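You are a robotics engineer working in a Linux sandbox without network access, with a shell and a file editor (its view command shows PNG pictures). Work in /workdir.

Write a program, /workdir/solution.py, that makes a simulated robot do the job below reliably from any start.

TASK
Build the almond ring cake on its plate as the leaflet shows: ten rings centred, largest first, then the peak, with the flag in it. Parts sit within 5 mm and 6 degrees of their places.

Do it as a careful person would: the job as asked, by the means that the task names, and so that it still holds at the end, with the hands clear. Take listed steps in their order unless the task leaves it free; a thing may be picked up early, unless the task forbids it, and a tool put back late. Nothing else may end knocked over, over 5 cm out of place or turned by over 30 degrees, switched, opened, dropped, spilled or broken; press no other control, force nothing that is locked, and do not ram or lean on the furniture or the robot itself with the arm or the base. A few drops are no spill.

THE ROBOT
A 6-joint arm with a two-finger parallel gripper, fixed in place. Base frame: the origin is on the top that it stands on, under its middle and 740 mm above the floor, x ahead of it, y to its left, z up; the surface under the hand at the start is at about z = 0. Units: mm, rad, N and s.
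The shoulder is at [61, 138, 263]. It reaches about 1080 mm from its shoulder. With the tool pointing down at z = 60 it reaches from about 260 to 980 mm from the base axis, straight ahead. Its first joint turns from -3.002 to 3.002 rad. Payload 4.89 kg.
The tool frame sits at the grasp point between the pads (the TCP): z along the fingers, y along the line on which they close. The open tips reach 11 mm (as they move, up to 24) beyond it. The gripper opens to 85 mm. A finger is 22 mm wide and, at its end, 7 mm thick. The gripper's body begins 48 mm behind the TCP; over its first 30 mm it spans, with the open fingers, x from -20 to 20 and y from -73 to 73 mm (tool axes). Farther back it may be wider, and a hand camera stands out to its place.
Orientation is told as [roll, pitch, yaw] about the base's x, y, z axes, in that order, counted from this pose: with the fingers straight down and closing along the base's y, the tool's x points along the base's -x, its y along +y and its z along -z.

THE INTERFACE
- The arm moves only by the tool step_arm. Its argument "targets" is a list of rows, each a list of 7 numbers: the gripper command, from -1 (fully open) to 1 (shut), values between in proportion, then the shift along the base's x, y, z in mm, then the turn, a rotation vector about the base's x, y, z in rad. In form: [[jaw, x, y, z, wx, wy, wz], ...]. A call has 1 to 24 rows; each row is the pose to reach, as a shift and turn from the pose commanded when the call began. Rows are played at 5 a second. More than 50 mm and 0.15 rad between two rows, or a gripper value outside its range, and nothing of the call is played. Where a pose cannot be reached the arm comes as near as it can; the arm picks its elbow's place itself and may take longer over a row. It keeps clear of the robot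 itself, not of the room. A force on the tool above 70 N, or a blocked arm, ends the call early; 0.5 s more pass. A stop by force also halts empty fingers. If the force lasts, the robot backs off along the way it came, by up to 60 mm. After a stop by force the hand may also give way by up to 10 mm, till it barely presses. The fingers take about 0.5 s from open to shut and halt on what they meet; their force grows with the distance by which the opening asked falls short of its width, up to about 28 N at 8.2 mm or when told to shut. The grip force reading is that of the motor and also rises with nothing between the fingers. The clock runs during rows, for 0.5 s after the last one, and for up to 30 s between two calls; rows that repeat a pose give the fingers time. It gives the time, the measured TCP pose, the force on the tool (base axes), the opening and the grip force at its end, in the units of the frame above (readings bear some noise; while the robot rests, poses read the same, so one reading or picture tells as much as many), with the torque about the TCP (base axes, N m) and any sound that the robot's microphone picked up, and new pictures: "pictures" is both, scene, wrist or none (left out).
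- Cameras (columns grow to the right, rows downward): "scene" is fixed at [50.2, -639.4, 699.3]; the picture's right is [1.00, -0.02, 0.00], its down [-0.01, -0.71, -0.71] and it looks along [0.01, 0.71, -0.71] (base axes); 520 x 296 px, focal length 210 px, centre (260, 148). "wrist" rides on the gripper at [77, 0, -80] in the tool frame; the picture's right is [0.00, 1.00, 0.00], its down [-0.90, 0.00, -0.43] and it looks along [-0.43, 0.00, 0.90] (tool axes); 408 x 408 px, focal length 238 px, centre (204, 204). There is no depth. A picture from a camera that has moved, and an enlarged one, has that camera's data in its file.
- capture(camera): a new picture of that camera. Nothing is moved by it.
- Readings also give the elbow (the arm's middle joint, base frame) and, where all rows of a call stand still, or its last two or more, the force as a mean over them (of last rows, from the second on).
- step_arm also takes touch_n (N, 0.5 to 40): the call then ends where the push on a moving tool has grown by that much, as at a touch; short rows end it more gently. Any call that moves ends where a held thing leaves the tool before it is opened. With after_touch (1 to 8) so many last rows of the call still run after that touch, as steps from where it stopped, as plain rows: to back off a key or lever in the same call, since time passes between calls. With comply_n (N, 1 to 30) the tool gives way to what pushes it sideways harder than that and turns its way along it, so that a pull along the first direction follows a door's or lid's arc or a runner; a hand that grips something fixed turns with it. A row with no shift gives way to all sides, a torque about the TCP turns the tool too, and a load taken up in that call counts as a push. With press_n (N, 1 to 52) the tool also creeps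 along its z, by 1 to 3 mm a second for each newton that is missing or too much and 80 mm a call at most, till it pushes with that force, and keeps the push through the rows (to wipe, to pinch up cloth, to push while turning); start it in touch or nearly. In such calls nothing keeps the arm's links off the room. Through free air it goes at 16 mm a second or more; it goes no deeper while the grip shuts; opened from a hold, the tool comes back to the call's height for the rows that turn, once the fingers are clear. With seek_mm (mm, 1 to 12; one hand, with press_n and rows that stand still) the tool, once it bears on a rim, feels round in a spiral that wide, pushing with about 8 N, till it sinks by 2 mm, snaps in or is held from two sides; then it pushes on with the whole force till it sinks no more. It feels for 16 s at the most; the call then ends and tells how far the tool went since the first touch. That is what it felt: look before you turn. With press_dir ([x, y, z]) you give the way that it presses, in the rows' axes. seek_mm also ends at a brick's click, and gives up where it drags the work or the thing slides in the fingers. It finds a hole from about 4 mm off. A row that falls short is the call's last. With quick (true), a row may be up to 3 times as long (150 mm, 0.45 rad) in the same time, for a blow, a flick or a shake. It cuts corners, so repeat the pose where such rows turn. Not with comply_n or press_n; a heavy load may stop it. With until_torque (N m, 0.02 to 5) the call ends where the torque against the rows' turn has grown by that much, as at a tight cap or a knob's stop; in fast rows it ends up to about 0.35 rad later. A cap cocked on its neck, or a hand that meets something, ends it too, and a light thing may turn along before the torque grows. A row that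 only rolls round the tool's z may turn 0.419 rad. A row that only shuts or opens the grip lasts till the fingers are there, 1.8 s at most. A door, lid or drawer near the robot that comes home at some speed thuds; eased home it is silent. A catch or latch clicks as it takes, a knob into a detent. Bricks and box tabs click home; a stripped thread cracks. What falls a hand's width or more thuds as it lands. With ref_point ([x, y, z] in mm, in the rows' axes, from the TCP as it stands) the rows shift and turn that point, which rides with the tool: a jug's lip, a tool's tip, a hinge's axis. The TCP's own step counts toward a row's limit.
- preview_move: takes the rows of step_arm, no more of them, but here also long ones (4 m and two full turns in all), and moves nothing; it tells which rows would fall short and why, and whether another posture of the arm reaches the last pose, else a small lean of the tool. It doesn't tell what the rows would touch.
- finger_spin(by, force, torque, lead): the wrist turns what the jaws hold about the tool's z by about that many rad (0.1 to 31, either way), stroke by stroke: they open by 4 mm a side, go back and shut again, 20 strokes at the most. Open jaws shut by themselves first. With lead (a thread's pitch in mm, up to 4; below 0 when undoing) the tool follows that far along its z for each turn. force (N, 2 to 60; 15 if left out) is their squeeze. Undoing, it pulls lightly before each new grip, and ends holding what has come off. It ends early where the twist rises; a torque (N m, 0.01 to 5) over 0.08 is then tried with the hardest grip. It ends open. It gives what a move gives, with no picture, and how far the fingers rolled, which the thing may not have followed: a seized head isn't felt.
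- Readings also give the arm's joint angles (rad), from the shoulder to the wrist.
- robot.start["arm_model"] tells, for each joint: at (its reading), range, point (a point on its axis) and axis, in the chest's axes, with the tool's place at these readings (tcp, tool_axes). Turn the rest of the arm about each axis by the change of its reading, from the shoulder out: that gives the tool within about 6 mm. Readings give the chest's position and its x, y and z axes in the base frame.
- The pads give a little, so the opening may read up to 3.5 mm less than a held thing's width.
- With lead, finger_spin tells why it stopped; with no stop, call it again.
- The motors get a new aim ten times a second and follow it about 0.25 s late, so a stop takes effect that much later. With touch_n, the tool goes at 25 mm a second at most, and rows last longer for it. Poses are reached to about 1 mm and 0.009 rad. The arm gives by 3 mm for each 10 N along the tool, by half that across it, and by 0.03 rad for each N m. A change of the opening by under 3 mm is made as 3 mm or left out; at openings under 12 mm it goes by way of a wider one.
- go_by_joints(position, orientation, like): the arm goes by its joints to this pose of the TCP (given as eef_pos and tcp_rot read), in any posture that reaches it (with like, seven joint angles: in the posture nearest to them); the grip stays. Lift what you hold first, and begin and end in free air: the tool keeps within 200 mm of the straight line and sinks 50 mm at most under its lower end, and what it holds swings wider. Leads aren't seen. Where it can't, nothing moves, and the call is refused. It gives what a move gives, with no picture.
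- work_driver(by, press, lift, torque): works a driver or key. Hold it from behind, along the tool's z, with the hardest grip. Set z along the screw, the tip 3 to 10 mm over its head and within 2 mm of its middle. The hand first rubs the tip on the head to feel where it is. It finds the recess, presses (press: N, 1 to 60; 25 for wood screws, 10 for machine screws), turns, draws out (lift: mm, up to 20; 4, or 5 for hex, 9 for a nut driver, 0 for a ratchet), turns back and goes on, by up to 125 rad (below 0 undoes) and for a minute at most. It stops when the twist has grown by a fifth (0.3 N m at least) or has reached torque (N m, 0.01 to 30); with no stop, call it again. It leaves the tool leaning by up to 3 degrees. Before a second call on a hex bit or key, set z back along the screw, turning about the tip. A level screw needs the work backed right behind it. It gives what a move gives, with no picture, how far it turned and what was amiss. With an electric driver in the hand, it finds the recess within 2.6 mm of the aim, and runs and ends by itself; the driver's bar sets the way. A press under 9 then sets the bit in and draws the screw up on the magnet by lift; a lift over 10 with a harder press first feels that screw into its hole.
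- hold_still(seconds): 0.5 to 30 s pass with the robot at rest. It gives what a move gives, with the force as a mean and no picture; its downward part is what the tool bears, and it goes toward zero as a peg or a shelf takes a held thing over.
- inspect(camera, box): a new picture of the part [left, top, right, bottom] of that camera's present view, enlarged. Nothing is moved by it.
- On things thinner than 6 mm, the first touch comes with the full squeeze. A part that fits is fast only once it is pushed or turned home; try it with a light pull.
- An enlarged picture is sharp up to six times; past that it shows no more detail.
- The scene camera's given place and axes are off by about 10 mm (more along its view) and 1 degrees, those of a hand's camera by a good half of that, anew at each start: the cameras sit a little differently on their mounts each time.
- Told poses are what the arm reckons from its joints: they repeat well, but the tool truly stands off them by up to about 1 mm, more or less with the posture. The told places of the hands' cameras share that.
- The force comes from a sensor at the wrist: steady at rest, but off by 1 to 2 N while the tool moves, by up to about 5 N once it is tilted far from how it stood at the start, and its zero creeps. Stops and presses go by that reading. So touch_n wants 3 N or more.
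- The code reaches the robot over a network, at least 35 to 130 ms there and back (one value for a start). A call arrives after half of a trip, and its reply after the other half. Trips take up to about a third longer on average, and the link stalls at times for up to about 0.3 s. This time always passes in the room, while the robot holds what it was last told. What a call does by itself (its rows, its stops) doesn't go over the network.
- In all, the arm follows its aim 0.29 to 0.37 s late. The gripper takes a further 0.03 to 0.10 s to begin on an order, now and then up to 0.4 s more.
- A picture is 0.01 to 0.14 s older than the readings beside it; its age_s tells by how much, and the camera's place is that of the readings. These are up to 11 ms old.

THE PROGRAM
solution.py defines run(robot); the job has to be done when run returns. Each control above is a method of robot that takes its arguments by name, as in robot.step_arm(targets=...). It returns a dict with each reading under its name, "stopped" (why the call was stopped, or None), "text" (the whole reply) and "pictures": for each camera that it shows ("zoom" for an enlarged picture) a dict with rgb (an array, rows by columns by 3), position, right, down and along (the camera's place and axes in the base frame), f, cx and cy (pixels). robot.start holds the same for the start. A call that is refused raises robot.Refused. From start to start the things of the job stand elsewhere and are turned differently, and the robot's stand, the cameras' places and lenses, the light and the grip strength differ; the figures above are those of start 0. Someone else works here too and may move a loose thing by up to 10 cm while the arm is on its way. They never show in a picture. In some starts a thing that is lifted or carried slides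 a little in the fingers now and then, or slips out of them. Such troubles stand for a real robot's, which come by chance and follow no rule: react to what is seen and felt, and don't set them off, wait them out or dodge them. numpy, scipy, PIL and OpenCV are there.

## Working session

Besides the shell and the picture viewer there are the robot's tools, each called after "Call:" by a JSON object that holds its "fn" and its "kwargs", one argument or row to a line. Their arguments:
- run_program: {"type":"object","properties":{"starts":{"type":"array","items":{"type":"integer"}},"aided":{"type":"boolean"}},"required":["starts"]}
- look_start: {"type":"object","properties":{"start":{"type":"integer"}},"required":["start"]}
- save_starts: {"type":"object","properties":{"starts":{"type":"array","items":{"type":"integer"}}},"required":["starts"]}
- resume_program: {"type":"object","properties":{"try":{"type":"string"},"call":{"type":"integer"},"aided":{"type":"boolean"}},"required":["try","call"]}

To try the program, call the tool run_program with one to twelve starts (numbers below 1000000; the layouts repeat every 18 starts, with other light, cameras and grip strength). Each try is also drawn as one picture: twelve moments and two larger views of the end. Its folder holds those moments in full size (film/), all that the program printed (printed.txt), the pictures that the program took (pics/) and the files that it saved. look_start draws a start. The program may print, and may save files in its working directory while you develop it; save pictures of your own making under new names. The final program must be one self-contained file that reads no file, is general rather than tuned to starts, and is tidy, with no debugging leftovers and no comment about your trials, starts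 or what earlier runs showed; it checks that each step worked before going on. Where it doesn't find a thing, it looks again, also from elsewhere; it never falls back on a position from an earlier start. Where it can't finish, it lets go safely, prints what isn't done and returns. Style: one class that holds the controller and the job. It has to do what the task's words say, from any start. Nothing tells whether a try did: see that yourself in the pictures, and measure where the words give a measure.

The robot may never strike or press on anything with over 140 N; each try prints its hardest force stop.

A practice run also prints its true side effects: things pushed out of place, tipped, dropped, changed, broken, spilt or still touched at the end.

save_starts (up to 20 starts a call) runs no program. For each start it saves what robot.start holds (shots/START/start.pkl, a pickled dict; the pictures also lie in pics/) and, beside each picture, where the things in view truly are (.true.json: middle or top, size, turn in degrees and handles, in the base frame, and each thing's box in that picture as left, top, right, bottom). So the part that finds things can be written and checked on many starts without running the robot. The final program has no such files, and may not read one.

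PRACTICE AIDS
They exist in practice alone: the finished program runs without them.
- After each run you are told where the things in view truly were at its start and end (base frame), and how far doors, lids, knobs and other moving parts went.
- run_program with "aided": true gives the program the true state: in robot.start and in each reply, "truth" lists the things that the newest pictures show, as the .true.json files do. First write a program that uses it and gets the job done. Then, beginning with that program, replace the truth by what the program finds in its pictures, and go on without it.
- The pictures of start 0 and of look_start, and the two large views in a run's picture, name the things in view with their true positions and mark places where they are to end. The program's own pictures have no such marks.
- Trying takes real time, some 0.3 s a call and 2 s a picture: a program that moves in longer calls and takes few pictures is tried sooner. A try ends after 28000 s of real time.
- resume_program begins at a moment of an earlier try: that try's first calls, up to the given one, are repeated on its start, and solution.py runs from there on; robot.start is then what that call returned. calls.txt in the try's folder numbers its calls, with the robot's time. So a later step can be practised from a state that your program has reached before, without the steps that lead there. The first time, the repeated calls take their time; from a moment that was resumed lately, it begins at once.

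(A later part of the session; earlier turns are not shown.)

```bash
cd /workdir; cat src/a_head.py src/b_arm.py
```

```text
"""Builds the almond ring cake: ten rings on the plate, largest first, then the peak and the flag.

All parts are found with the hand camera by fitting their outlines to the pictures. The camera's
mount is calibrated on the plate's blue line. Poses are 4 x 4 matrices; units are mm, rad and N.
"""
import itertools
from types import SimpleNamespace as Record

import cv2
import numpy as np
from scipy import ndimage
from scipy.spatial.transform import Rotation

UP = np.array([0.0, 0.0, 1.0])
TOOL_DOWN = np.diag([-1.0, 1.0, -1.0, 1.0])
FULLY_OPEN, FINGER_WIDTH = 85.0, 22.0
CAMERA_AT = np.array([77.0, 0.0, -80.0])
CLEAR_SIGHT = np.array([-0.18, 0.0, 0.984])     # middle of the view that the fingers leave free
SIGHT_UPRIGHT = 0.18                            # the pitch at which that view goes straight down
SHOULDER_OUT, SHOULDER_RADIUS = 138.0, 81.0     # the ball that swings round with the first joint
BAKED, RED, BLUE, CRUST = range(4)              # colour channels; the last is BAKED in linear light

# Round parts have their origin in the middle of their underside; profiles are (radius, height).
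BOARD_TOP = 8.0
PLATE_RADIUS, PLATE_TOP, PLATE_LINE = 95.0, 30.0, 87.4
PLATE_PROFILE = np.array([(40, -PLATE_TOP), (40, -6), (PLATE_RADIUS, -4), (PLATE_RADIUS, 0)])
RING_RADII = range(70, 20, -5)
RING_WALL, RING_HEIGHT = 17.0, 16.0
RING_PROFILE = np.array([(-17, 0), (-17.2, 8.5), (-15.2, 13.4), (-11, 16), (-6, 16), (-2.2, 13.5),
                         (0, 9), (-0.2, 0)])
PEAK_PROFILE = np.array([(18.9, 0), (19, 10), (17.4, 15.3), (14.8, 19.8), (9.2, 23.8), (4, 25)])
PEAK_RADIUS, PEAK_HEIGHT, PEAK_BORE, PEAK_DOME = 19, 25.0, 2.6, 23.3

# The flag has its origin in its bead, z up the pole and x along the cloth.
BEAD_RADIUS, BEAD_HALF, POLE_RADIUS, PIN_END, POLE_END = 6.5, 7.0, 2.0, -26.5, 40.0
CLOTH_X, CLOTH_Z = (2.0, 12.0, 16.3, 35.2), (14.5, 24.3, 28.6, 38.5)
CLOTH_MIDDLE = np.array([19.0, 0.0, 26.5])
HOLDER_RADIUS, HOLDER_TOP = 10.0, 28.0

# The leaflet has its origin in the middle of its foot edge, x to the reader's right, y behind it.
LEAFLET_HALF, LEAFLET_LENGTH, LEAFLET_DEPTH = 210.0, 307.0, 197.0
LEAFLET_SLOPE = np.array([0.0, np.sin(np.pi / 6), np.cos(np.pi / 6)])
LEAFLET_DRAWINGS = {25: (-160, -80), 45: (0, 80, 160), 58: (-160, -80), 115: range(-160, 161, 80),
                    145: range(-160, 161, 80), 232: (-80, 0, 80, 160)}   # way up the sheet: xs
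LEAFLET_GUTTER = 40.0                           # from a drawing's middle to blank paper

# Viewpoints: (heading, distance from the arm, yaw) over the work top; (distance, yaw, lean, side).
AHEAD = ((0.5, 480, 1.4), (0.45, 800, 0.0), (0.0, 800, 0.0), (0.15, 480, 2.5))
TO_THE_RIGHT = ((-0.4, 450, 1.4), (-0.55, 620, 0.0), (-1.1, 430, 0.0))
CALIBRATION = ((0, 230, 2.2, 0, 0), (0, 200, 1.1, -0.45, 0), (0, 380, 0.3, 0, 0), (0, 200, 0, 0.3, 0.45),
               (120, 280, 0, 0, 0), (-120, 280, 0, 0, 0), (0, 200, -0.8, -0.3, -0.3), (0, 230, -1.9, 0, 0))
ALL_SIDES = ((0, 0.8), (0.6, 0), (0, -0.8), (-0.7, 0))

# How far a fit may go from its start: shifts, turns, and the squash between the pads.
ANYHOW = (30, 30, 10, 0.3, 0.3, 0.5, 0)
FLAT = (30, 30, 20, 0.02, 0.02, 0.5, 0)
LEVEL = (30, 30, 2, 0.02, 0.02, 0.5, 0)
PINCHED_CAKE = (4, 0.6, 4, 0.02, 0.2, 0.03, 0.015)
PINCHED_FLAG = (4, 0.6, 4, 0.1, 0.2, 0.1, 0)
LIKELY, SURE, CERTAIN = 0.4, 0.6, 0.8           # shares of an outline that the pictures bear out
HOLE = 0.33                                     # so much darker than its rim is a hole at least
SAFE_HEIGHT, HOVER, LIFT = 460.0, 40.0, 32.0
APPROACH, LET_GO = 22.0, 3.0                    # heights over its seat: a part is checked, then let go
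UPRIGHT, LYING = 0.075, 0.7                     # tilts
TOUCH, SETTLING_ROWS = 4.0, 2
WEAK, FIRM = 4.7, 8.5                           # grip forces: too unsteady, and right for a ring's wall
TILTS = (0.0, 0.2, -0.2, 0.4, -0.4, 0.55, -0.55, 0.7, -0.7)


def unit(v):
    return v / (np.linalg.norm(v, axis=-1, keepdims=True) + 1e-12)


def wrap(angle):
    return (angle + np.pi) % (2 * np.pi) - np.pi


def pose(position=(0, 0, 0), turn=(0, 0, 0)):
    """The pose at a position, turned by a rotation vector."""
    result = np.eye(4)
    result[:3, :3] = cv2.Rodrigues(np.array(turn, float))[0]
    result[:3, 3] = position
    return result


def spin(yaw=0.0, pitch=0.0, roll=0.0):
    return pose(turn=(0, 0, yaw)) @ pose(turn=(0, pitch, 0)) @ pose(turn=(roll, 0, 0))


def carry_over(frame, points):
    """Points of a frame, told in the frame's parent."""
    return np.asarray(points, float) @ frame[:3, :3].T + frame[:3, 3]


def local(frame, points):
    return (np.asarray(points, float) - frame[:3, 3]) @ frame[:3, :3]


def tilt_of(frame):
    return np.arccos(np.clip(frame[2, 2], -1, 1))


def righted(frame):
    """The frame after the least turn about its origin that sets its z upright."""
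    result = pose(turn=unit(np.cross(frame[:3, 2], UP)) * tilt_of(frame)) @ frame
    result[:3, 3] = frame[:3, 3]
    return result


def spokes(count):
    angles = np.linspace(0, 2 * np.pi, count, endpoint=False)
    return np.stack([np.cos(angles), np.sin(angles), np.zeros(count)], 1)


def grid(xs, ys, zs):
    return np.array(list(itertools.product(xs, ys, zs)), float)


def balls(centres, radius):
    return np.column_stack([centres, np.full(len(centres), radius)])


def tip_reach(opening):
    """How far the finger tips reach beyond the TCP; they swing forward as they close."""
    return np.sqrt(57.0 ** 2 - (opening / 2 - 6) ** 2) - 32.8


def make_part(kind, radius, seat=0.0):
    """A part with its height over the plate, its profile and the balls (x, y, z, radius) in it."""
    profile = None
    if kind == "ring":
        profile = RING_PROFILE + (radius, 0)
        body = balls(spokes(int(radius * 0.7)) * (radius - 8.5) + 8 * UP, 8.5)
    elif kind == "peak":
        profile = PEAK_PROFILE
        body = np.vstack([balls(spokes(10) * 11 + 8 * UP, 8), balls([15 * UP], 10)])
    elif kind == "flag":
        body = np.vstack([balls(grid([0], [0], np.linspace(-24, 38, 16)), 2), balls([0 * UP], 6.5),
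                          balls(grid(np.linspace(4, 33, 8), [0], np.linspace(15.5, 37.5, 6)), 1)])
    else:
        profile, body = PLATE_PROFILE, None
    name = f"{2 * radius} mm ring" if kind == "ring" else kind
    return Record(kind=kind, name=name, radius=radius, seat=seat, profile=profile, body=body,
                  pose=None)


def round_outline(part, eye):
    """The silhouette of a ring or the peak: points and outward normals, in the part's frame."""
    radial = spokes(96 if part.radius > 40 else 72)
    slope = np.arctan2(part.profile[:, 0] - (radial @ eye)[:, None], eye[2] - part.profile[:, 1])
    sides = [(slope.argmax(1), 1)] + [(slope.argmin(1), -1)] * (part.kind == "ring")
    points, normals = [], []
    for corner, sign in sides:
        angle = slope[np.arange(len(radial)), corner][:, None]
        points.append(radial * part.profile[corner, :1] + UP * part.profile[corner, 1:])
        normals.append(sign * (radial * np.cos(angle) + UP * np.sin(angle)))
    points, normals = np.vstack(points), np.vstack(normals)
    sight = unit(points - eye)
    depths = np.linspace(-45, 45, 46)[:, None]
    probes = (points + 0.7 * normals)[:, None] + sight[:, None] * depths
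    hidden = (round_distance(part, probes, exact=True) < 0).any(1)
    points, normals = points[~hidden], normals[~hidden]
    if part.kind == "peak" and unit(eye)[2] > 0.96:
        points = np.vstack([points, spokes(32) * PEAK_BORE + 23.5 * UP])
        normals = np.vstack([normals, -spokes(32)])
    return points, normals, np.full(len(points), CRUST)


def round_distance(part, points, exact=False):
    """Distance of points from a round part, below zero inside; without exact, corners are square."""
    radius, height = np.hypot(points[..., 0], points[..., 1]), points[..., 2]
    outer, inner = part.radius, part.radius - RING_WALL if part.kind == "ring" else -part.radius
    if exact and part.kind == "ring":
        outer = np.interp(height, part.profile[:3:-1, 1], part.profile[:3:-1, 0])
        inner = np.interp(height, part.profile[:4, 1], part.profile[:4, 0])
    elif exact:
        outer = np.interp(height, part.profile[:, 1], part.profile[:, 0])
    across = np.maximum(radius - outer, inner - radius)
    along = np.maximum(height - part.profile[:, 1].max(), part.profile[:, 1].min() - height)
    outside = np.hypot(np.maximum(across, 0), np.maximum(along, 0))
    return outside + np.minimum(np.maximum(across, along), 0)


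def edge_normals(points, tangents, outward, eye):
    normals = unit(np.cross(tangents, points - eye))
    return normals * np.sign((normals * outward).sum(-1, keepdims=True))


def plate_outline(eye):
    """The middle of the plate's broad blue line."""
    radial = spokes(180)
    points = radial * PLATE_LINE
    return points, edge_normals(points, np.cross(UP, radial), radial, eye), np.full(180, BLUE)


def edge_on(eye, angle):
    """Whether an eye, told in the flag's frame, is within an angle of the cloth's plane."""
    return abs(unit(eye - CLOTH_MIDDLE)[1]) < angle


def flag_outline(eye):
    """The sides and ends of pin, bead and pole, and the borders of the cloth's red fields."""
    side = unit(np.cross(UP, eye))
    pieces = []
    for radius, low, high in ((POLE_RADIUS, PIN_END + 4, -BEAD_HALF - 2),
                              (BEAD_RADIUS, 1 - BEAD_HALF, BEAD_HALF - 1),
                              (POLE_RADIUS, BEAD_HALF + 2, POLE_END - 1)):
        for sign in (-1, 1):
            points = np.outer(np.linspace(low, high, 10), UP) + sign * radius * side
            pieces.append((points, UP, sign * side, BAKED))
    pieces.append((PIN_END * UP + np.outer([-0.4, 0, 0.4], side), side, -UP, BAKED))
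    across = np.array([1.0, 0.0, 0.0])
    for (x0, x1), (z0, z1) in itertools.product(np.reshape(CLOTH_X, (2, 2)), np.reshape(CLOTH_Z, (2, 2))):
        xs, zs = np.arange(x0 + 2, x1 - 1, 2.5), np.linspace(z0 + 1.5, z1 - 1.5, 4)
        pieces += [(grid(xs, [0], [z0]), across, -UP, RED), (grid(xs, [0], [z1]), across, UP, RED),
                   (grid([x1], [0], zs), UP, across, RED)]
        if x0 > POLE_RADIUS:
            pieces.append((grid([x0], [0], zs), UP, -across, RED))
    points = np.vstack([piece[0] for piece in pieces])
    normals = np.vstack([edge_normals(*piece[:3], eye) for piece in pieces])
    channels = np.concatenate([np.full(len(piece[0]), piece[3]) for piece in pieces])
    probes = points[:, None] + unit(points - eye)[:, None] * np.linspace(-30, 30, 41)[:, None]
    hidden = ((np.hypot(probes[..., 0], probes[..., 1]) < BEAD_RADIUS - 0.5)
              & (abs(probes[..., 2]) < BEAD_HALF + 0.5)).any(1)
    if edge_on(eye, 0.2):
        hidden |= channels == RED
    return points[~hidden], normals[~hidden], channels[~hidden]


def outline(part, eye):
    if part.kind == "plate":
        return plate_outline(eye)
    return flag_outline(eye) if part.kind == "flag" else round_outline(part, eye)


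def camera_pose(picture):
    axes = np.stack([picture["right"], picture["down"], picture["along"]], 1)
    return pose(picture["position"], Rotation.from_matrix(axes).as_rotvec())


def white_balance(picture):
    """Gains that bring the brightest things in a picture to the same light grey at every start."""
    colours = picture["rgb"].reshape(-1, 3).astype(np.float32)
    colours = colours[colours.max(1) < 250]
    return 225 / colours[colours.min(1) >= np.percentile(colours.min(1), 97)].mean(0)


def brownness(rgb):
    red, green, blue = np.moveaxis(rgb, 2, 0)
    return np.minimum(red - blue, 2.5 * (green - blue))


def sample(image, pixels):
    """An image's values at pixel places of any shape; zero outside it."""
    if not pixels.size:
        return np.zeros(pixels.shape[:-1] + image.shape[2:], np.float32)
    flat = np.clip(pixels.reshape(-1, pixels.shape[-2], 2), -9, 9999).astype(np.float32)
    values = cv2.remap(image, flat, None, cv2.INTER_LINEAR)
    return values.reshape(pixels.shape[:-1] + image.shape[2:])


def pinch(frame, tilt, width, depth):
    """The tool pose that closes along the frame's y on its origin, the tips depth below that.

    The tool leans by tilt about the closing line; the origin stays well within the pads.
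    """
    side, slope = (1 if tilt >= 0 else -1), np.tan(abs(tilt)) + 1e-9
    down, inward = np.array([-np.sin(tilt), 0, np.cos(tilt)]), side * np.array([np.cos(tilt), 0, np.sin(tilt)])
    corner = np.array([-side * FINGER_WIDTH / 2, 0, tip_reach(width)])
    span = (-depth * slope, min(depth / slope, FINGER_WIDTH / np.cos(tilt) - depth * slope))
    return frame @ spin(0, tilt) @ TOOL_DOWN @ pose(depth * down - corner - np.mean(span) * inward)


def hand_boxes(opening):
    """Point sets in the tool frame whose hulls cover the fingers and their links."""
    gap, tip = opening / 2, tip_reach(opening)
    finger = [grid((-12, 12), (gap - 0.8, gap + 8), (tip + 0.5, tip - 40)),
              np.vstack([grid((-10, 10), (gap, gap + 13), [tip - 8]),
                         grid((-15, 15), (gap - 2, gap + 18), (tip - 36, tip - 60))]),
              np.vstack([grid((-19, 19), (gap - 2, gap + 34), [tip - 45]),
                         grid((-19, 19), (min(gap - 2, 22), 73), [-60])])]
    return finger + [box * (1, -1, 1) for box in finger] + [grid((-23, 23), (-35, 35), (-48, -62))]


def finger_balls(opening):
    gap, tip = opening / 2, tip_reach(opening)
    finger = np.vstack([balls(grid((-8, 0, 8), [gap + 3.5], tip - np.array([3.5, 10, 17])), 3.5),
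                        balls(grid((-5, 5), [gap + 6], (tip - 25, tip - 35)), 6),
                        balls(grid([0], [gap + 13], [tip - 50]), 15)])
    return np.vstack([finger, finger * (1, -1, 1, 1)])


def hand_balls(opening):
    """Balls in the tool frame that cover fingers, gripper and camera."""
    return np.vstack([finger_balls(opening), balls(grid([0], (-50, -17, 17, 50), [-62]), 25),
                      balls(grid([0], [0], (-100, -130, -160, -195)), 43),
                      balls([CAMERA_AT + (4, 0, -9)], 27), balls([(50, 0, -105)], 18)])


def part_distance(part, points, exact=False):
    """Distance of points (base frame) from a part."""
    points = local(part.pose, points)
    if part.kind != "flag":
        return round_distance(part, points, exact)
    x, y, z = np.moveaxis(points, -1, 0)

    def beyond(value, low, high):
        return np.maximum(np.maximum(low - value, value - high), 0)

    radius = np.hypot(x, y)
    pole = np.hypot(radius, beyond(z, PIN_END + 2, POLE_END - 2)) - POLE_RADIUS
    bead = np.hypot(np.maximum(radius - 4, 0), beyond(z, 2.5 - BEAD_HALF, BEAD_HALF - 2.5)) - 2.5
    cloth = np.sqrt(beyond(x, 0, CLOTH_X[-1]) ** 2 + y ** 2 + beyond(z, CLOTH_Z[0], CLOTH_Z[-1]) ** 2)
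    return np.minimum(np.minimum(pole, bead), cloth - 0.5)


def headroom(hold):
    """How far above its seat the flag, held so, has to be let go, for the fingers to clear the peak."""
    fingers = finger_balls(2 * BEAD_RADIUS)
    centres = local(hold, fingers[:, :3]) + (BEAD_HALF + PEAK_DOME) * UP
    squares = (PEAK_DOME + fingers[:, 3] + 3) ** 2 - (centres[:, :2] ** 2).sum(1)
    return (np.sqrt(squares[squares > 0]) - centres[squares > 0, 2]).max(initial=1.5)


def leaflet_distance(leaflet, points):
    """Distance of points from the wedge that the leaflet and its stand fill."""
    points = local(leaflet, points)
    section = points[..., 1:]
    corners = np.array([(0, 0), LEAFLET_LENGTH * LEAFLET_SLOPE[1:], (LEAFLET_DEPTH, 0)])
    nearest, inside = np.inf, True
    for first, second in zip(corners[:-1], corners[1:]):
        side, offset = second - first, section - first
        share = np.clip(offset @ side / (side @ side), 0, 1)
        nearest = np.minimum(nearest, np.linalg.norm(offset - share[..., None] * side, axis=-1))
        inside = inside & (side[0] * offset[..., 1] < side[1] * offset[..., 0])
    return np.hypot(np.where(inside, 0, nearest), np.maximum(abs(points[..., 0]) - LEAFLET_HALF, 0))


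class CakeBuilder:
    """Drives the arm and the hand camera through the job. A step that fails raises RuntimeError."""

    def __init__(self, robot):
        self.robot = robot
        self.reading = robot.start
        self.arm = self.measure_arm(robot.start)
        self.opening = FULLY_OPEN               # as asked
        self.mount = np.eye(4)                  # the camera's true pose in its told one
        self.hand_in_camera = np.linalg.inv(camera_pose(robot.start["pictures"]["wrist"])) @ self.hand
        self.gains = white_balance(robot.start["pictures"]["wrist"])
        self.leaflet = self.leaflet_home = None
        self.least_swing = min(robot.start["joint angles"][0] - 0.05, -0.25)    # till the leaflet is found
        self.plate = make_part("plate", PLATE_RADIUS)
        rings = [make_part("ring", radius, level * RING_HEIGHT) for level, radius in enumerate(RING_RADII)]
        self.peak = make_part("peak", PEAK_RADIUS, len(rings) * RING_HEIGHT)
        self.flag = make_part("flag", 45, self.peak.seat + PEAK_HEIGHT + BEAD_HALF)
        self.parts = rings + [self.peak, self.flag]
        self.level = 0                          # so many parts are in their places
        self.tries = 0                          # at the next part
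        self.bite = 2.4                         # by so much the fingers are asked to squeeze a ring's wall
        self.misses_with_hold = 0
        self.cake_in_doubt = False
        self.held = None
        self.hold = None                        # the held part's pose in the tool frame
        self.holder = np.zeros((0, 4))          # balls that fill the flag's holder
        self.snags = np.zeros((0, 4))           # balls where the fingers have met something
        self.first_places = []

    # ------------------------------------------------------------------ the arm and the room

    @staticmethod
    def measure_arm(start):
        model = start["arm_model"]
        point, axis = np.array(model["point"], float), np.array(model["axis"], float)

        def link(first, second):
            return np.linalg.norm(np.cross(point[second] - point[first], axis[1]))

        return Record(base=point[0] + start["chest position"], upper=link(1, 3), fore=link(3, 4),
                      upper_offset=(point[1] - point[0]) @ axis[1],
                      fore_offset=(point[3] - point[0]) @ axis[1],
                      offset=(point[5] - point[0]) @ axis[1],
                      wrist=abs((point[6] - point[5]) @ axis[5]),
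                      hand=(np.array(model["tcp"]) - point[5]) @ axis[6],
                      limits=np.delete(np.array(model["range"], float), 2, axis=0))

    @property
    def hand(self):
        return pose(self.reading["eef_pos"]) @ spin(*self.reading["tcp_rot"][::-1]) @ TOOL_DOWN

    def posture(self, hands):
        """For an array of tool poses: wrist angles, whether the arm gets there, balls on its links."""
        arm = self.arm
        centre = hands[:, :3, 3] - arm.hand * hands[:, :3, 2] - arm.base
        spread = np.maximum(np.hypot(centre[:, 0], centre[:, 1]), arm.offset + 1)
        swing = np.arctan2(centre[:, 1], centre[:, 0]) - np.arcsin(arm.offset / spread)
        ahead = np.stack([np.cos(swing), np.sin(swing), 0 * swing], 1)
        left = np.cross(UP, ahead)
        turn = np.stack([ahead, left, 0 * ahead + UP], 1) @ hands[:, :3, :3] @ TOOL_DOWN[:3, :3]
        pitch = np.arctan2(turn[:, 0, 2], turn[:, 2, 2])
        roll = np.arcsin(np.clip(-turn[:, 1, 2], -1, 1))
        twist = np.arctan2(turn[:, 1, 0], turn[:, 1, 1])
        out = np.sqrt(spread ** 2 - arm.offset ** 2) - arm.wrist * np.cos(pitch)
        high = centre[:, 2] + arm.wrist * np.sin(pitch)
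        stretch = (out ** 2 + high ** 2 - arm.upper ** 2 - arm.fore ** 2) / (2 * arm.upper * arm.fore)
        bend = np.arccos(np.clip(stretch, -1, 1))
        lean = np.arctan2(out, high) - np.arctan2(arm.fore * np.sin(bend), arm.upper + arm.fore * np.cos(bend))
        joints = np.stack([swing, lean, bend, lean + bend - pitch, np.pi / 2 - roll, -twist], 1)
        able = ((joints > arm.limits[:, 0] + 0.12) & (joints < arm.limits[:, 1] - 0.12)).all(1)
        able &= (bend > 0.25) & (abs(roll) < 1.15) & (swing > self.least_swing)
        able &= (out > 90) & (np.hypot(out, high) > 180) & ((lean > -0.25) | (swing < 0.3))   # its own body
        elbow = arm.upper * (ahead * np.sin(lean)[:, None] + UP * np.cos(lean)[:, None])
        wrist = ahead * out[:, None] + UP * high[:, None]
        links = [(left * arm.upper_offset, elbow + left * arm.upper_offset, 52, 16),
                 (elbow + left * 25, elbow + left * (arm.upper_offset + 10), 58, 5),
                 (elbow + left * arm.fore_offset, wrist + left * arm.fore_offset, 42, 16),
                 (wrist - left * 15, wrist + left * arm.offset, 43, 7),
                 (wrist + left * arm.offset + 0.1 * (wrist + left * arm.offset - centre), centre, 43, 5)]
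        centres = np.concatenate([np.linspace(a, b, count, axis=1) for a, b, _, count in links], 1)
        radii = np.concatenate([np.full(count, radius) for _, _, radius, count in links])
        return Record(angles=np.stack([swing, pitch, roll, twist], 1), able=able,
                      centres=centres + arm.base, radii=radii)

    def swing_limit(self, leaflet, margin):
        """How far the first joint may turn to the right before the shoulder nears a leaflet."""
        swings = np.linspace(0, -np.pi, 180)
        shoulders = self.arm.base + SHOULDER_OUT * np.stack([-np.sin(swings), np.cos(swings), 0 * swings], 1)
        return swings[leaflet_distance(leaflet, shoulders) < SHOULDER_RADIUS + margin].max(initial=-np.pi)

    def note_leaflet(self, leaflet):
        """Notes the leaflet's place, and keeps the shoulder well off it if it stands in its sweep."""
        in_sweep = self.swing_limit(leaflet, 5.0) > -np.pi
        self.leaflet, self.least_swing = leaflet, self.swing_limit(leaflet, 12.0) if in_sweep else -np.pi

    def things(self, but=None):
        return [part for part in [self.plate] + self.parts
                if part.pose is not None and part is not self.held and part is not but]

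    def distance_from_things(self, points, but=None):
        nearest = np.full(points.shape[:-1], np.inf)
        for part in self.things(but):
            nearest = np.minimum(nearest, part_distance(part, points))
        return nearest

    def clearance(self, hands, opening=None, at_work=False):
        """For tool poses: the room round arm, hand and load; minus infinity if out of reach.

        At work the fingers and the load are meant to be near things and count for the leaflet only.
        """
        hands = np.asarray(hands)
        opening = self.opening if opening is None else opening
        shape, close = hand_balls(opening), len(finger_balls(opening))
        if self.held is not None:
            load = np.column_stack([carry_over(self.hold, self.held.body[:, :3]), self.held.body[:, 3]])
            shape, close = np.vstack([load, shape]), close + len(load)
        arm = self.posture(hands)
        centres = shape[:, :3] @ hands[:, :3, :3].transpose(0, 2, 1) + hands[:, None, :3, 3]
        centres, radii = np.concatenate([centres, arm.centres], 1), np.append(shape[:, 3], arm.radii)
        first = close if at_work else 0
        room = np.minimum(self.distance_from_things(centres[:, first:]), centres[:, first:, 2] - BOARD_TOP)
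        room = (room - radii[first:]).min(1)
        if self.leaflet is not None:
            room = np.minimum(room, (leaflet_distance(self.leaflet, centres) - radii).min(1))
        return np.where(arm.able, room, -np.inf)

    # ------------------------------------------------------------------ moving

    def play(self, hands, touch=None, let_go=False):
        """Moves through tool poses, and opens at the last if asked; tells whether a touch ended it."""
        steps = [(self.opening, hand) for hand in hands + hands[-1:] * SETTLING_ROWS]
        steps += [(min(self.reading["opening"] + 12, FULLY_OPEN), hands[-1])] * 2 * let_go
        extra = {} if touch is None else {"touch_n": touch}
        for first in range(0, len(steps), 24):
            now, rows = self.hand, []
            for opening, hand in steps[first:first + 24]:
                turn = Rotation.from_matrix(hand[:3, :3] @ now[:3, :3].T).as_rotvec()
                rows.append([1 - 2 * opening / FULLY_OPEN, *(hand - now)[:3, 3], *turn])
            self.reading = self.robot.step_arm(targets=np.array(rows).tolist(), **extra)
            if opening != self.opening and not self.reading["stopped"]:
                self.held.pose, self.held, self.opening = hand @ self.hold, None, opening
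            if self.held is not None and not self.holding():
                self.lose()
            if self.reading["stopped"] and touch is None:
                raise RuntimeError(f"a move ended early ({self.reading['stopped']})")
            if self.reading["stopped"]:
                return True
            if np.linalg.norm((self.hand - hand)[:3, 3]) > 8:
                raise RuntimeError("the arm fell short of its goal")
        return False

    def line(self, start, goal, step):
        """Tool poses along a straight line, with the wrist's joints turning evenly."""
        first, last = self.posture(np.array([start, goal])).angles
        shift = goal[:3, 3] - start[:3, 3]
        count = int(np.ceil(max(np.linalg.norm(shift) / step, abs(last - first).sum() / 0.125, 1)))
        shares = np.arange(1, count + 1) / count
        hands = []
        for share in shares:
            swing, pitch, roll, twist = first + share * (last - first)
            hands.append(pose(start[:3, 3] + share * shift) @ spin(swing, pitch, roll) @ spin(twist) @ TOOL_DOWN)
        return hands

    def move(self, goal, step=20.0, touch=None):
        return self.play(self.line(self.hand, goal, step), touch)

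    def rise(self, by, step=10.0):
        """Goes straight up, by as much of the way as the arm's reach allows."""
        heights = np.linspace(0, by, int(np.ceil(by / step)) + 1)[1:]
        hands = np.array([pose(height * UP) @ self.hand for height in heights])
        self.play(list(hands[np.logical_and.accumulate(self.posture(hands).able | (heights <= 30))]))

    def route(self, start, goal):
        """A clear way: up, across and down. A load is carried low, a free hand goes the short way."""
        ends = self.clearance([start, goal])
        low, end = start[2, 3], goal[2, 3]
        lifts = np.array([0, 20, 45, 80, 125, 180, 250, 330])
        loaded = self.held is not None
        step, margin = (28, 10) if loaded else (42, 20)

        def cost(heights):
            first, second = heights
            if loaded:
                return first + second + 2 * abs(first - second)
            across = np.linalg.norm(goal[:2, 3] - start[:2, 3])
            return first - low + abs(second - end) + np.hypot(across, first - second)

        seconds = np.unique(np.append(low + lifts, end + lifts))
        for first, second in sorted(itertools.product(low + lifts, seconds), key=cost):
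            corners = [start, pose((first - low) * UP) @ start, pose((second - end) * UP) @ goal, goal]
            way = []
            for a, b in zip(corners[:-1], corners[1:]):
                if not np.allclose(a, b):
                    way += self.line(a, b, 12)
            room = self.clearance(way + [goal])
            if room[np.isfinite(room).argmax():].min() > min(margin, ends[np.isfinite(ends)].min(initial=99) - 2):
                return [hand for a, b in zip(corners[:-1], corners[1:]) if not np.allclose(a, b)
                        for hand in self.line(a, b, step) + [b]] or [goal]
        return None

    def travel(self, goal):
        """Goes to a pose by a clear way; if need be, by way of a place above it and farther out."""
        way, outward = self.route(self.hand, goal), unit((goal[:3, 3] - self.arm.base) * (1, 1, 0))
        for out, up in itertools.product((120, 240, -120), (60, 160)):
            if way is None:
                stop = pose(out * outward + up * UP) @ goal
                legs = self.route(self.hand, stop), self.route(stop, goal)
                way = legs[0] + legs[1] if all(legs) and self.clearance([stop])[0] > 20 else None
        if way is None:
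            raise RuntimeError("there is no clear way for the arm")
        self.play(way)

    def set_opening(self, opening, rows=2):
        self.opening = float(np.clip(opening, 0, FULLY_OPEN))
        row = [1 - 2 * self.opening / FULLY_OPEN] + [0.0] * 6
        self.reading = self.robot.step_arm(targets=[row] * rows)

    def holding(self):
        return self.reading["gripper_force"] > 1.0 and self.reading["opening"] > self.opening + 0.3

    def lose(self):
        """Notes that the held part is gone, about under where it was."""
        part, self.held = self.held, None
        position = (self.hand @ self.hold)[:3, 3]
        over_cake = self.on_plate(pose(position), self.parts[self.level].radius - PLATE_RADIUS)
        part.pose = pose((*position[:2], self.cake_top() if over_cake else BOARD_TOP))
        self.cake_in_doubt |= self.on_plate(part.pose, part.radius + 30)
        raise RuntimeError(f"the {part.name} slipped out of the fingers")
```

```bash
cd /workdir; sed -n 1,330p src/d_job.py
```

```text
    # ------------------------------------------------------------------ the first look, the leaflet

    def overview(self, places, swing=0.0):
        """Pictures of the work top from high up."""
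        return self.look(*[(self.arm.base * (1, 1, 0) + spin(heading + swing)[:3, 0] * distance, 560, yaw, 0, 0)
                           for heading, distance, yaw in places])

    def survey(self):
        """Finds leaflet and plate, calibrates the camera, makes room for the arm, finds the parts."""
        self.clear_hand()
        views = []
        for swing in (0.0, 0.3, 0.6):
            views += self.overview(AHEAD, swing)
            leaflet = self.find_leaflet(views)
            plates = [fit for fit in self.spot(self.plate, views, [PLATE_TOP]) if fit.share > LIKELY]
            if plates and leaflet is not None:
                break
        else:
            raise LookupError("the plate or the leaflet is not to be seen")
        self.note_leaflet(leaflet)
        self.plate.pose = pose((*plates[0].pose[:2, 3], PLATE_TOP))
        well_measured = self.measure_plate(0.0) > 6
        self.recheck_leaflet(views, 0.0)
        self.leaflet_home = self.leaflet
        views = self.make_room() or views
        if not (well_measured or any(self.measure_plate(turn) for turn in (0.0, 0.3, -0.3))):
            raise LookupError("the pictures of the plate do not agree")
        self.take_stock(views + self.overview(TO_THE_RIGHT), self.parts)
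        self.first_places = [part.pose[:3, 3].copy() for part in self.things()
                             if part.kind == "ring" and tilt_of(part.pose) < 0.1]

    def measure_plate(self, turn):
        """Calibrates the camera on the plate; tells from how many views, or zero if they disagree."""
        views = self.look(*[(self.plate.pose[:3, 3] + (0, aside, 0), distance, yaw + turn, lean, side)
                            for aside, distance, yaw, lean, side in CALIBRATION])
        if len(views) > 4 and self.calibrate(views) > SURE:
            return len(views)
        self.mount = np.eye(4)
        return 0

    def recheck_leaflet(self, views, slack):
        leaflet = self.find_leaflet(views)
        if leaflet is not None and np.linalg.norm((leaflet - self.leaflet)[:3, 3]) > slack:
            self.note_leaflet(leaflet)

    def shift_leaflet(self, by):
        """Takes the leaflet by its top edge, moves it along itself just off the table, and looks."""
        edge = self.leaflet @ pose(LEAFLET_LENGTH * LEAFLET_SLOPE) @ spin(0, 0, -np.pi / 6)
        way, back = pose(by * self.leaflet[:3, 0]), pose((0, 0, -70))
        grips = np.array([edge @ spin(0, lean) @ spin(turn) @ TOOL_DOWN
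                          for lean in (0, 0.2, -0.2, 0.4, -0.4, 0.6, -0.6) for turn in (0, np.pi)])
        grips = grips[np.min([self.clearance(hands @ back, 60) for hands in (grips, way @ grips)], 0) > 15]
        grips = grips[self.posture(grips).able & self.posture(way @ grips).able]
        if not len(grips):
            raise LookupError("the leaflet is in the arm's way and cannot be taken")
        grip = grips[abs(self.posture(grips[:2]).angles[:, 3]).argmin()]
        self.opening = 60.0
        self.travel(grip @ back)
        if not self.move(grip, 5.0, 4.0):
            self.set_opening(0, 4)
            self.move(pose(3 * UP) @ grip, 2.0)
            self.move(pose(3 * UP) @ way @ grip, 5.0, 6.0)
            self.move(pose(-3 * UP) @ self.hand, 1.5, 4.0)
            self.note_leaflet(pose((self.hand - grip)[:3, 3] * (1, 1, 0)) @ self.leaflet)
            self.set_opening(60.0, 4)
        self.move(self.hand @ back, 12.0)
        self.opening = FULLY_OPEN
        views = self.overview(AHEAD)
        self.recheck_leaflet(views, 15.0)
        return views

    def make_room(self):
        """Moves the leaflet out of the shoulder's sweep; gives the pictures taken after that."""
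        views = []
        for _ in range(3):
            if self.least_swing <= -np.pi:
                break
            views = self.shift_leaflet(min(range(-300, 301, 3), key=lambda by: (
                self.swing_limit(self.leaflet @ pose((by, 0, 0)), 12.0), abs(by))))
        return views

    def put_leaflet_back(self):
        for _ in range(3):
            by = local(self.leaflet, self.leaflet_home[:3, 3])[0]
            if abs(by) < 20:
                break
            self.shift_leaflet(by)

    # ------------------------------------------------------------------ keeping track of the parts

    def seat(self, part):
        """The point where a part belongs."""
        return self.plate.pose[:3, 3] + part.seat * UP

    def seated(self, part, slack, lean):
        off = part.pose[:3, 3] - self.seat(part)
        return np.hypot(off[0], off[1]) < slack and abs(off[2]) < 3.5 and tilt_of(part.pose) < lean

    def planted(self):
        """Whether the flag's pin is in the peak."""
        tip = local(self.peak.pose, carry_over(self.flag.pose, PIN_END * UP))
        return np.hypot(tip[0], tip[1]) < 5 and 0 < tip[2] < 18 and tilt_of(self.flag.pose) < 0.35

    def on_plate(self, frame, beyond=0.0):
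        return np.linalg.norm((frame - self.plate.pose)[:2, 3]) < PLATE_RADIUS + beyond

    def cake_top(self):
        return self.plate.pose[2, 3] + self.level * RING_HEIGHT

    def loose(self):
        return [part for part in self.parts[self.level:] if part is not self.held]

    def take_stock(self, views, parts):
        """Notes where the views show the parts; each place goes to the part that fits it best."""
        finds = [(fit, part) for part in parts for fit in self.spot(part, views) if fit.share > LIKELY]
        taken = []
        for fit, part in sorted(finds, key=lambda find: -find[0].share):
            rivals = [other for other in taken if other is part or self.flag not in (part, other)
                      and np.linalg.norm((other.pose - fit.pose)[:3, 3]) < 12]
            if not rivals:
                part.pose = fit.pose
                taken.append(part)

    def levels(self, part):
        """The heights on which a part may lie."""
        heights = {BOARD_TOP, PLATE_TOP, max(round(part.pose[2, 3]), 0)}
        if self.on_plate(part.pose, 100):
            heights |= {round(self.cake_top()), round(self.cake_top() - RING_HEIGHT)}
        return sorted(heights)

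    def search(self, part, views):
        """The best fit for a part: at its last place, else anywhere in the views, else leaning."""
        fits = [self.settle(part, views, part.pose, 5.0)]
        fits[0].share *= self.possible(part, fits[0].pose)
        if fits[0].share < CERTAIN and part is self.flag and self.on_plate(part.pose):
            perch = pose(carry_over(self.peak.pose, (PEAK_HEIGHT + BEAD_HALF) * UP))
            fits += [self.settle(part, views, perch @ spin(yaw, 0.06), 4.0)
                     for yaw in np.radians(range(0, 360, 10))]
        if not any(self.convincing(part, fit) for fit in fits):
            fits += self.spot(part, views, self.levels(part))
        best = max(fits, key=lambda fit: fit.share)
        if best.share > 0.25 and part is not self.flag and not self.convincing(part, best):
            starts = [righted(best.pose) @ pose(part.radius * tilt / 2 * UP, tilt * axis)
                      for axis in spokes(6) for tilt in (0.25, 0.55)]
            fits = [self.fit(part, views, start, 8.0, ANYHOW) for start in starts]
            fits = [fit for fit in fits if fit.share > best.share + 0.1 and self.possible(part, fit.pose)]
            best = max([best] + fits, key=lambda fit: fit.share)
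        return best

    def close_look(self, part, yaw):
        """Measures a part near its last known place; tells whether it is there."""
        for _ in range(3):
            target = carry_over(part.pose, 10 * UP)
            leans = ((0, 0.6), (0, 0), (0, -0.6)) if self.on_plate(part.pose) else ((0, 0.5), (0, 0))
            if part is self.flag and tilt_of(part.pose) < LYING:
                leans = ALL_SIDES
            views = self.look(*[(target, 150 + 1.5 * part.radius, yaw, *lean) for lean in leans])
            if len(views) < 2:
                return False
            found = self.search(part, views)
            if found.share < SURE:
                return False
            moved = np.linalg.norm((found.pose - part.pose)[:3, 3]) > 25
            part.pose = found.pose
            if not moved:
                if part is self.flag or not self.seated(part, 5.0, UPRIGHT):
                    self.check_neighbours(part, views)
                return True
        return False

    def check_neighbours(self, part, views):
        """Brings up to date the places of the loose parts round a part, and of what bears the flag."""
        missing = []
        for other in self.loose() + [self.peak] * (self.parts[self.level] is self.flag):
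            showing = [] if other is part or other.pose is None else self.showing(views, other.pose)
            if showing:
                found = self.settle(other, showing, other.pose, 6.0)
                if found.share > SURE and found.seen > 40:
                    other.pose = found.pose
                elif found.seen > 60 and other in self.loose():
                    missing.append(other)
        self.take_stock(views, missing)
        if part is self.flag and not self.on_plate(part.pose):
            self.find_holder(views)

    def locate(self, part):
        """Finds a part: where it was, else round that place, else anywhere on the work top."""
        for attempt, yaw in enumerate((0.0, 1.2, -1.2, 0.0, 0.6)):
            if attempt == 1 and part.pose is not None:
                views = self.look(*[(part.pose[:3, 3], 400, yaw, 0.0, side) for side in (0.4, -0.4)])
                fits = self.spot(part, views, self.levels(part))
                if fits and fits[0].share > LIKELY:
                    part.pose = fits[0].pose
            elif attempt > 1 or part.pose is None:
                self.take_stock(self.overview(AHEAD + TO_THE_RIGHT, 0.2 * yaw), self.loose())
            if part.pose is not None and self.close_look(part, yaw):
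                return
        raise LookupError(f"the {part.name} is not to be found")

    def inspect_cake(self):
        """Looks at the cake from all sides; goes back to the first part that is out of its place."""
        target = self.plate.pose[:3, 3] + self.level * RING_HEIGHT / 2 * UP
        views = self.look(*[(target, 300, 0.0, *lean) for lean in ALL_SIDES])
        plates = [fit for fit in self.spot(self.plate, views, [PLATE_TOP]) if fit.share > SURE]
        if not plates:
            raise RuntimeError("the plate is not to be seen")
        shift = (plates[0].pose - self.plate.pose)[:3, 3] * (1, 1, 0)
        for part in [self.plate] + self.parts[:self.level]:
            part.pose = pose(shift) @ part.pose
        for level, part in reversed(list(enumerate(self.parts[:self.level]))):
            on_top = level == self.level - 1
            if on_top:
                found = self.settle(part, views, part.pose, 6.0)
            else:
                found = self.fit(part, views, part.pose, 6.0, LEVEL)
            if found.share > (SURE if on_top else LIKELY):
                part.pose = found.pose
            if not self.seated(part, 4.6, 0.1) or (on_top and found.share < SURE):
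                self.level = level
        self.cake_in_doubt = False

    def lying_on(self, part):
        """The loose part that has to come off this one first, or else the part itself."""
        body = carry_over(part.pose, part.body[:, :3])
        for other in self.loose():
            if other is not part and other.pose is not None:
                higher = carry_over(other.pose, other.body[:, :3])[:, 2].mean() > body[:, 2].mean() + 1
                touching = (part_distance(other, body) < part.body[:, 3] + 3).any()
                if higher and touching and part_distance(other, body + 10 * UP).min() < part.body[:, 3].max() - 5:
                    return self.lying_on(other)
        return part

    # ------------------------------------------------------------------ taking a part

    def round_grips(self, part):
        """Large rings are taken by the wall, small ones and the peak across."""
        if part.radius >= 40:
            hole = np.sqrt((part.radius - RING_WALL) ** 2 - (FINGER_WIDTH / 2) ** 2)
            width, play = part.radius - hole, 14
            offsets = (part.radius - width / 2, width / 2 - part.radius)
        else:
            width, play, offsets = 2 * part.radius, 18, (0,)
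        for yaw, offset, tilt in itertools.product(np.radians(range(0, 360, 15)), offsets, TILTS):
            frame = part.pose @ spin(yaw) @ pose((0, offset, 8))
            for depth in (5.5, 3.0):
                yield Record(hand=pinch(frame, tilt, width, depth), width=width,
                             opening=min(width + play, FULLY_OPEN), cost=3 * abs(tilt) + 5.5 - depth)

    def flag_grips(self, flag):
        """The flag is taken by its bead: across the pole if it lies, beside the cloth if it stands."""
        lying = tilt_of(flag.pose) > LYING
        along, width = flag.pose[:3, 2 if lying else 0], 2 * BEAD_RADIUS
        shifts = (0, -5, 5, -9) if lying else (0,)
        for turn, skew, tilt, play, shift in itertools.product((0, np.pi), (0, 0.15, -0.15), TILTS,
                                                               (14, 8), shifts):
            if abs(shift) * abs(tilt) < 3.7 and (shift <= 0 or abs(tilt) > 0.3):      # off the cloth
                frame = pose(flag.pose[:3, 3] + shift * along) @ spin(np.arctan2(along[1], along[0]))
                hand = pinch(frame @ spin(turn + skew), tilt, width, 4.8)
                cloth_hides_pin = not lying and hand[:3, 0] @ along > 0
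                yield Record(hand=hand, width=width, opening=width + play,
                             cost=3 * abs(tilt) + 6 * abs(skew) + 0.1 * (14 - play) + 0.3 * abs(shift)
                             + 0.5 * cloth_hides_pin)

    def choose_grip(self, part):
        """The grip with the most room for fingers and arm, and from which the part can be seated."""
        grips = list(self.flag_grips(part) if part is self.flag else self.round_grips(part))
        hands = np.array([grip.hand for grip in grips])
        wide = max(grip.opening for grip in grips)
        arm_room = np.minimum(self.clearance(hands, wide, at_work=True),
                              self.clearance(pose(HOVER * UP) @ hands, wide, at_work=True))
        twists = self.posture(hands).angles[:, 3]
        floor = min((carry_over(part.pose, part.body[:, :3])[:, 2] - part.body[:, 3]).min(), BOARD_TOP)
        snags, choices = np.vstack([self.holder, self.snags]), []
        for grip, room, twist in zip(grips, arm_room, twists):
            if room < 4:
                continue
            fingers = finger_balls(grip.opening)
            centres = carry_over(grip.hand, fingers[:, :3])
            way = centres + np.array([0, 6, 12, 19, 26])[:, None, None] * UP
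            gap = (self.distance_from_things(way, but=part) - fingers[:, 3]).min()
            if gap > -1 and (centres[:, 2] - fingers[:, 3]).min() > floor:
                gaps = np.linalg.norm(way[..., None, :] - snags[:, :3], axis=-1) - snags[:, 3] - fingers[:, 3:]
                gap = gaps.min(initial=gap)
                grip.hold = np.linalg.inv(grip.hand) @ part.pose
                grip.cost += (0.15 * abs(twist) + 3 * max(1 - gap / 10, 0) ** 2 + 2 * max(2 - gap, 0)
                              + 2 * max(1 - room / 45, 0) ** 2)
                choices.append(grip)
        if not choices:
            raise RuntimeError(f"there is no room to grip the {part.name}")
        choices = sorted(choices, key=lambda grip: grip.cost)
        direct = (grip for grip in choices if grip.cost < choices[0].cost + 4 and self.can_seat(part, grip.hold))
        return next(direct, choices[0]) if part is self.flag is self.parts[self.level] else choices[0]

    def can_seat(self, part, hold):
        """Whether a part, held so, can be set in its place; the flag with the camera above the peak."""
        if part is self.flag and (headroom(hold) > 9.5 or local(hold, CAMERA_AT)[2] < 0):
            return False
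        return self.setting(pose(self.seat(part)), hold) is not None

    def pick(self, part):
        grip = self.choose_grip(part)
        self.opening = grip.opening
        self.travel(pose(HOVER * UP) @ grip.hand)
        if part is not self.flag or tilt_of(part.pose) > LYING:
            found = self.fit(part, [self.snap()], part.pose, 6.0, LEVEL)
            moved = np.linalg.norm((found.pose - part.pose)[:3, 3]) > 3
            if found.seen > 40 and (found.share < LIKELY or moved):
                raise RuntimeError(f"the {part.name} has moved")
        if self.lower(grip.hand) > 2.0:
            tips = grid((-8, 0, 8), np.array([-1, 1]) * (self.opening / 2 + 3.5), [tip_reach(self.opening)])
            self.snags = np.vstack([self.snags, balls(carry_over(self.hand, tips), 1.0)])
            raise RuntimeError(f"something is in the way of the fingers at the {part.name}")
        self.squeeze(part, grip.width)
        if not self.holding() or self.reading["opening"] > grip.width + 4:
            self.set_opening(grip.opening)
            raise RuntimeError(f"the fingers missed the {part.name}")
        self.held, self.hold, self.misses_with_hold = part, grip.hold, 0
        self.hold[:3, 3] += local(self.hand, grip.hand[:3, 3]) * (1, 0, 1)
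        if part is self.flag:                   # the pads turn the pole into their middle plane
            pole = self.hold[:3, 2]
            self.hold[:3, :3] = (pose(turn=np.cross(pole, unit(pole * (1, 0, 1)))) @ self.hold)[:3, :3]

    def squeeze(self, part, width):
        """Closes the fingers so that they hold a part and leave no dent in it.

        The fingers make no small steps, so they open a little before a new try.
        """
        wall = part is not self.flag and width < 2 * RING_WALL
        bite = self.bite if wall else 5.6
```

```bash
cd /workdir; grep -n "flag" runs/048_start63/log.txt | head -60 | cut -c1-220
```

```text
87:[611s p116 c308] look flag n1 share 0.96/254 [648.5 167.7  12.1] t90.6 err[ 0.5 -0.3  0.1] T90 seat-off 
89:[611s p116 c308]   grip flag cost 15.5 angles [ 4.7  0.  -0.   8.5] room 18
91:Trying again: something is in the way of the fingers at the flag.
92:[624s p119 c316] look flag n1 share 0.96/254 [648.5 167.7  12.4] t90.1 err[ 0.5 -0.3  0.4] T90 seat-off 
94:[624s p119 c316]   grip flag cost 16.1 angles [ 4.7  0.  -0.   8.7] room 19
96:Trying again: something is in the way of the fingers at the flag.
97:[638s p122 c324] look flag n1 share 0.96/254 [648.5 167.7  12.3] t90.8 err[ 0.5 -0.3  0.3] T90 seat-off 
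99:[638s p122 c324]   grip flag cost 18.7 angles [ 4.7  0.  -0.   8.6] room 18
101:Trying again: something is in the way of the fingers at the flag.
102:[651s p125 c332] look flag n1 share 0.92/254 [648.5 167.6  12.1] t90.3 err[ 0.5 -0.4  0.1] T90 seat-off 
104:[651s p125 c332]   grip flag cost 18.3 angles [ 4.7  0.  -0.   8.7] room 18
106:Trying again: something is in the way of the fingers at the flag.
107:[664s p128 c340] look flag n1 share 0.96/254 [648.5 167.6  12.6] t90.7 err[ 0.5 -0.4  0.6] T90 seat-off 
109:[664s p128 c340]   grip flag cost 19.8 angles [  1.2 -21.6   8.   19.3] room 41
111:Trying again: something is in the way of the fingers at the flag.
112:[678s p131 c348] look flag n1 share 0.94/254 [648.6 167.6  12.4] t90.8 err[ 0.6 -0.4  0.4] T90 seat-off 
114:[678s p131 c348]   grip flag cost 19.0 angles [ 7.1 22.2 -5.7 13.7] room 53
116:Trying again: something is in the way of the fingers at the flag.
117:[691s p134 c356] look flag n1 share 0.97/254 [648.5 167.7  12.5] t90.4 err[ 0.5 -0.3  0.5] T90 seat-off 
119:[691s p134 c356]   grip flag cost 18.7 angles [ 7.1 22.2 -5.7 13.7] room 53
121:Trying again: something is in the way of the fingers at the flag.
122:[703s p137 c364] look flag n1 share 0.95/254 [648.6 167.5  12.9] t90.3 err[ 0.6 -0.5  0.9] T90 seat-off 
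124:[703s p137 c364]   grip flag cost 19.7 angles [ 5.4 11.4 -1.6  7.9] room 43
126:Trying again: something is in the way of the fingers at the flag.
127:[716s p140 c372] look flag n1 share 0.94/254 [648.5 167.7  12.1] t89.9 err[ 0.5 -0.3  0.1] T90 seat-off 
129:[716s p140 c372]   grip flag cost 18.9 angles [ 4.7  0.  -0.   8.8] room 18
131:Trying again: something is in the way of the fingers at the flag.
132:[729s p143 c380] look flag n1 share 0.93/254 [648.4 167.7  11.9] t90.5 err[ 0.4 -0.3 -0.1] T90 seat-off 
134:[729s p143 c380]   grip flag cost 18.6 angles [ 4.7  0.  -0.   8.7] room 18
136:Trying again: something is in the way of the fingers at the flag.
137:[742s p146 c388] look flag n1 share 0.96/254 [648.6 167.6  12. ] t90.3 err[ 0.6 -0.4  0. ] T90 seat-off 
139:[742s p146 c388]   grip flag cost 18.6 angles [ 7.1 22.2 -5.7 13.7] room 53
141:Trying again: something is in the way of the fingers at the flag.
142:[755s p149 c396] look flag n1 share 0.95/254 [648.5 167.7  12.4] t90.7 err[ 0.5 -0.3  0.4] T90 seat-off 
144:[755s p149 c396]   grip flag cost 19.1 angles [ 7.1 22.2 -5.7 13.6] room 53
146:Trying again: something is in the way of the fingers at the flag.
147:[767s p152 c404] look flag n1 share 0.96/254 [648.4 167.5  12.6] t90.4 err[ 0.4 -0.5  0.6] T90 seat-off 
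149:[767s p152 c404]   grip flag cost 20.1 angles [ 5.4 11.4 -1.6  7.8] room 43
151:Trying again: something is in the way of the fingers at the flag.
152:[780s p155 c412] look flag n1 share 0.93/254 [648.4 167.7  12.2] t89.8 err[ 0.4 -0.3  0.2] T90 seat-off 
154:[780s p155 c412]   grip flag cost 19.1 angles [ 4.7  0.  -0.   8.8] room 18
156:Trying again: something is in the way of the fingers at the flag.
157:[793s p158 c420] look flag n1 share 0.93/254 [648.3 167.7  12.3] t90.5 err[ 0.3 -0.3  0.3] T90 seat-off 
159:[793s p158 c420]   grip flag cost 19.0 angles [ 4.7  0.  -0.   8.5] room 18
161:Trying again: something is in the way of the fingers at the flag.
162:[806s p161 c428] look flag n1 share 0.96/254 [648.5 167.5  12.8] t90.3 err[ 0.5 -0.5  0.8] T90 seat-off 
164:[806s p161 c428]   grip flag cost 19.8 angles [ 5.4 11.4 -1.6  7.8] room 43
166:Trying again: something is in the way of the fingers at the flag.
167:[819s p164 c436] look flag n1 share 0.97/254 [648.6 167.5  12.5] t90.5 err[ 0.6 -0.5  0.5] T90 seat-off 
169:[819s p164 c436]   grip flag cost 18.9 angles [ 7.1 22.2 -5.7 13.8] room 53
171:Trying again: something is in the way of the fingers at the flag.
172:[832s p167 c444] look flag n1 share 0.94/254 [648.6 167.5  12.6] t90.4 err[ 0.6 -0.5  0.6] T90 seat-off 
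174:[832s p167 c444]   grip flag cost 20.0 angles [ 5.4 11.4 -1.6  7.7] room 43
176:Trying again: something is in the way of the fingers at the flag.
177:[845s p170 c452] look flag n1 share 0.94/254 [648.6 167.5  12.5] t90.3 err[ 0.6 -0.5  0.5] T90 seat-off 
179:[845s p170 c452]   grip flag cost 18.9 angles [ 7.1 22.2 -5.7 13.6] room 53
181:Trying again: something is in the way of the fingers at the flag.
182:[858s p173 c460] look flag n1 share 0.96/254 [648.6 167.7  12.1] t90.5 err[ 0.6 -0.3  0.1] T90 seat-off 
184:[858s p173 c460]   grip flag cost 18.9 angles [ 4.7  0.  -0.   8.6] room 18
186:Trying again: something is in the way of the fingers at the flag.
```

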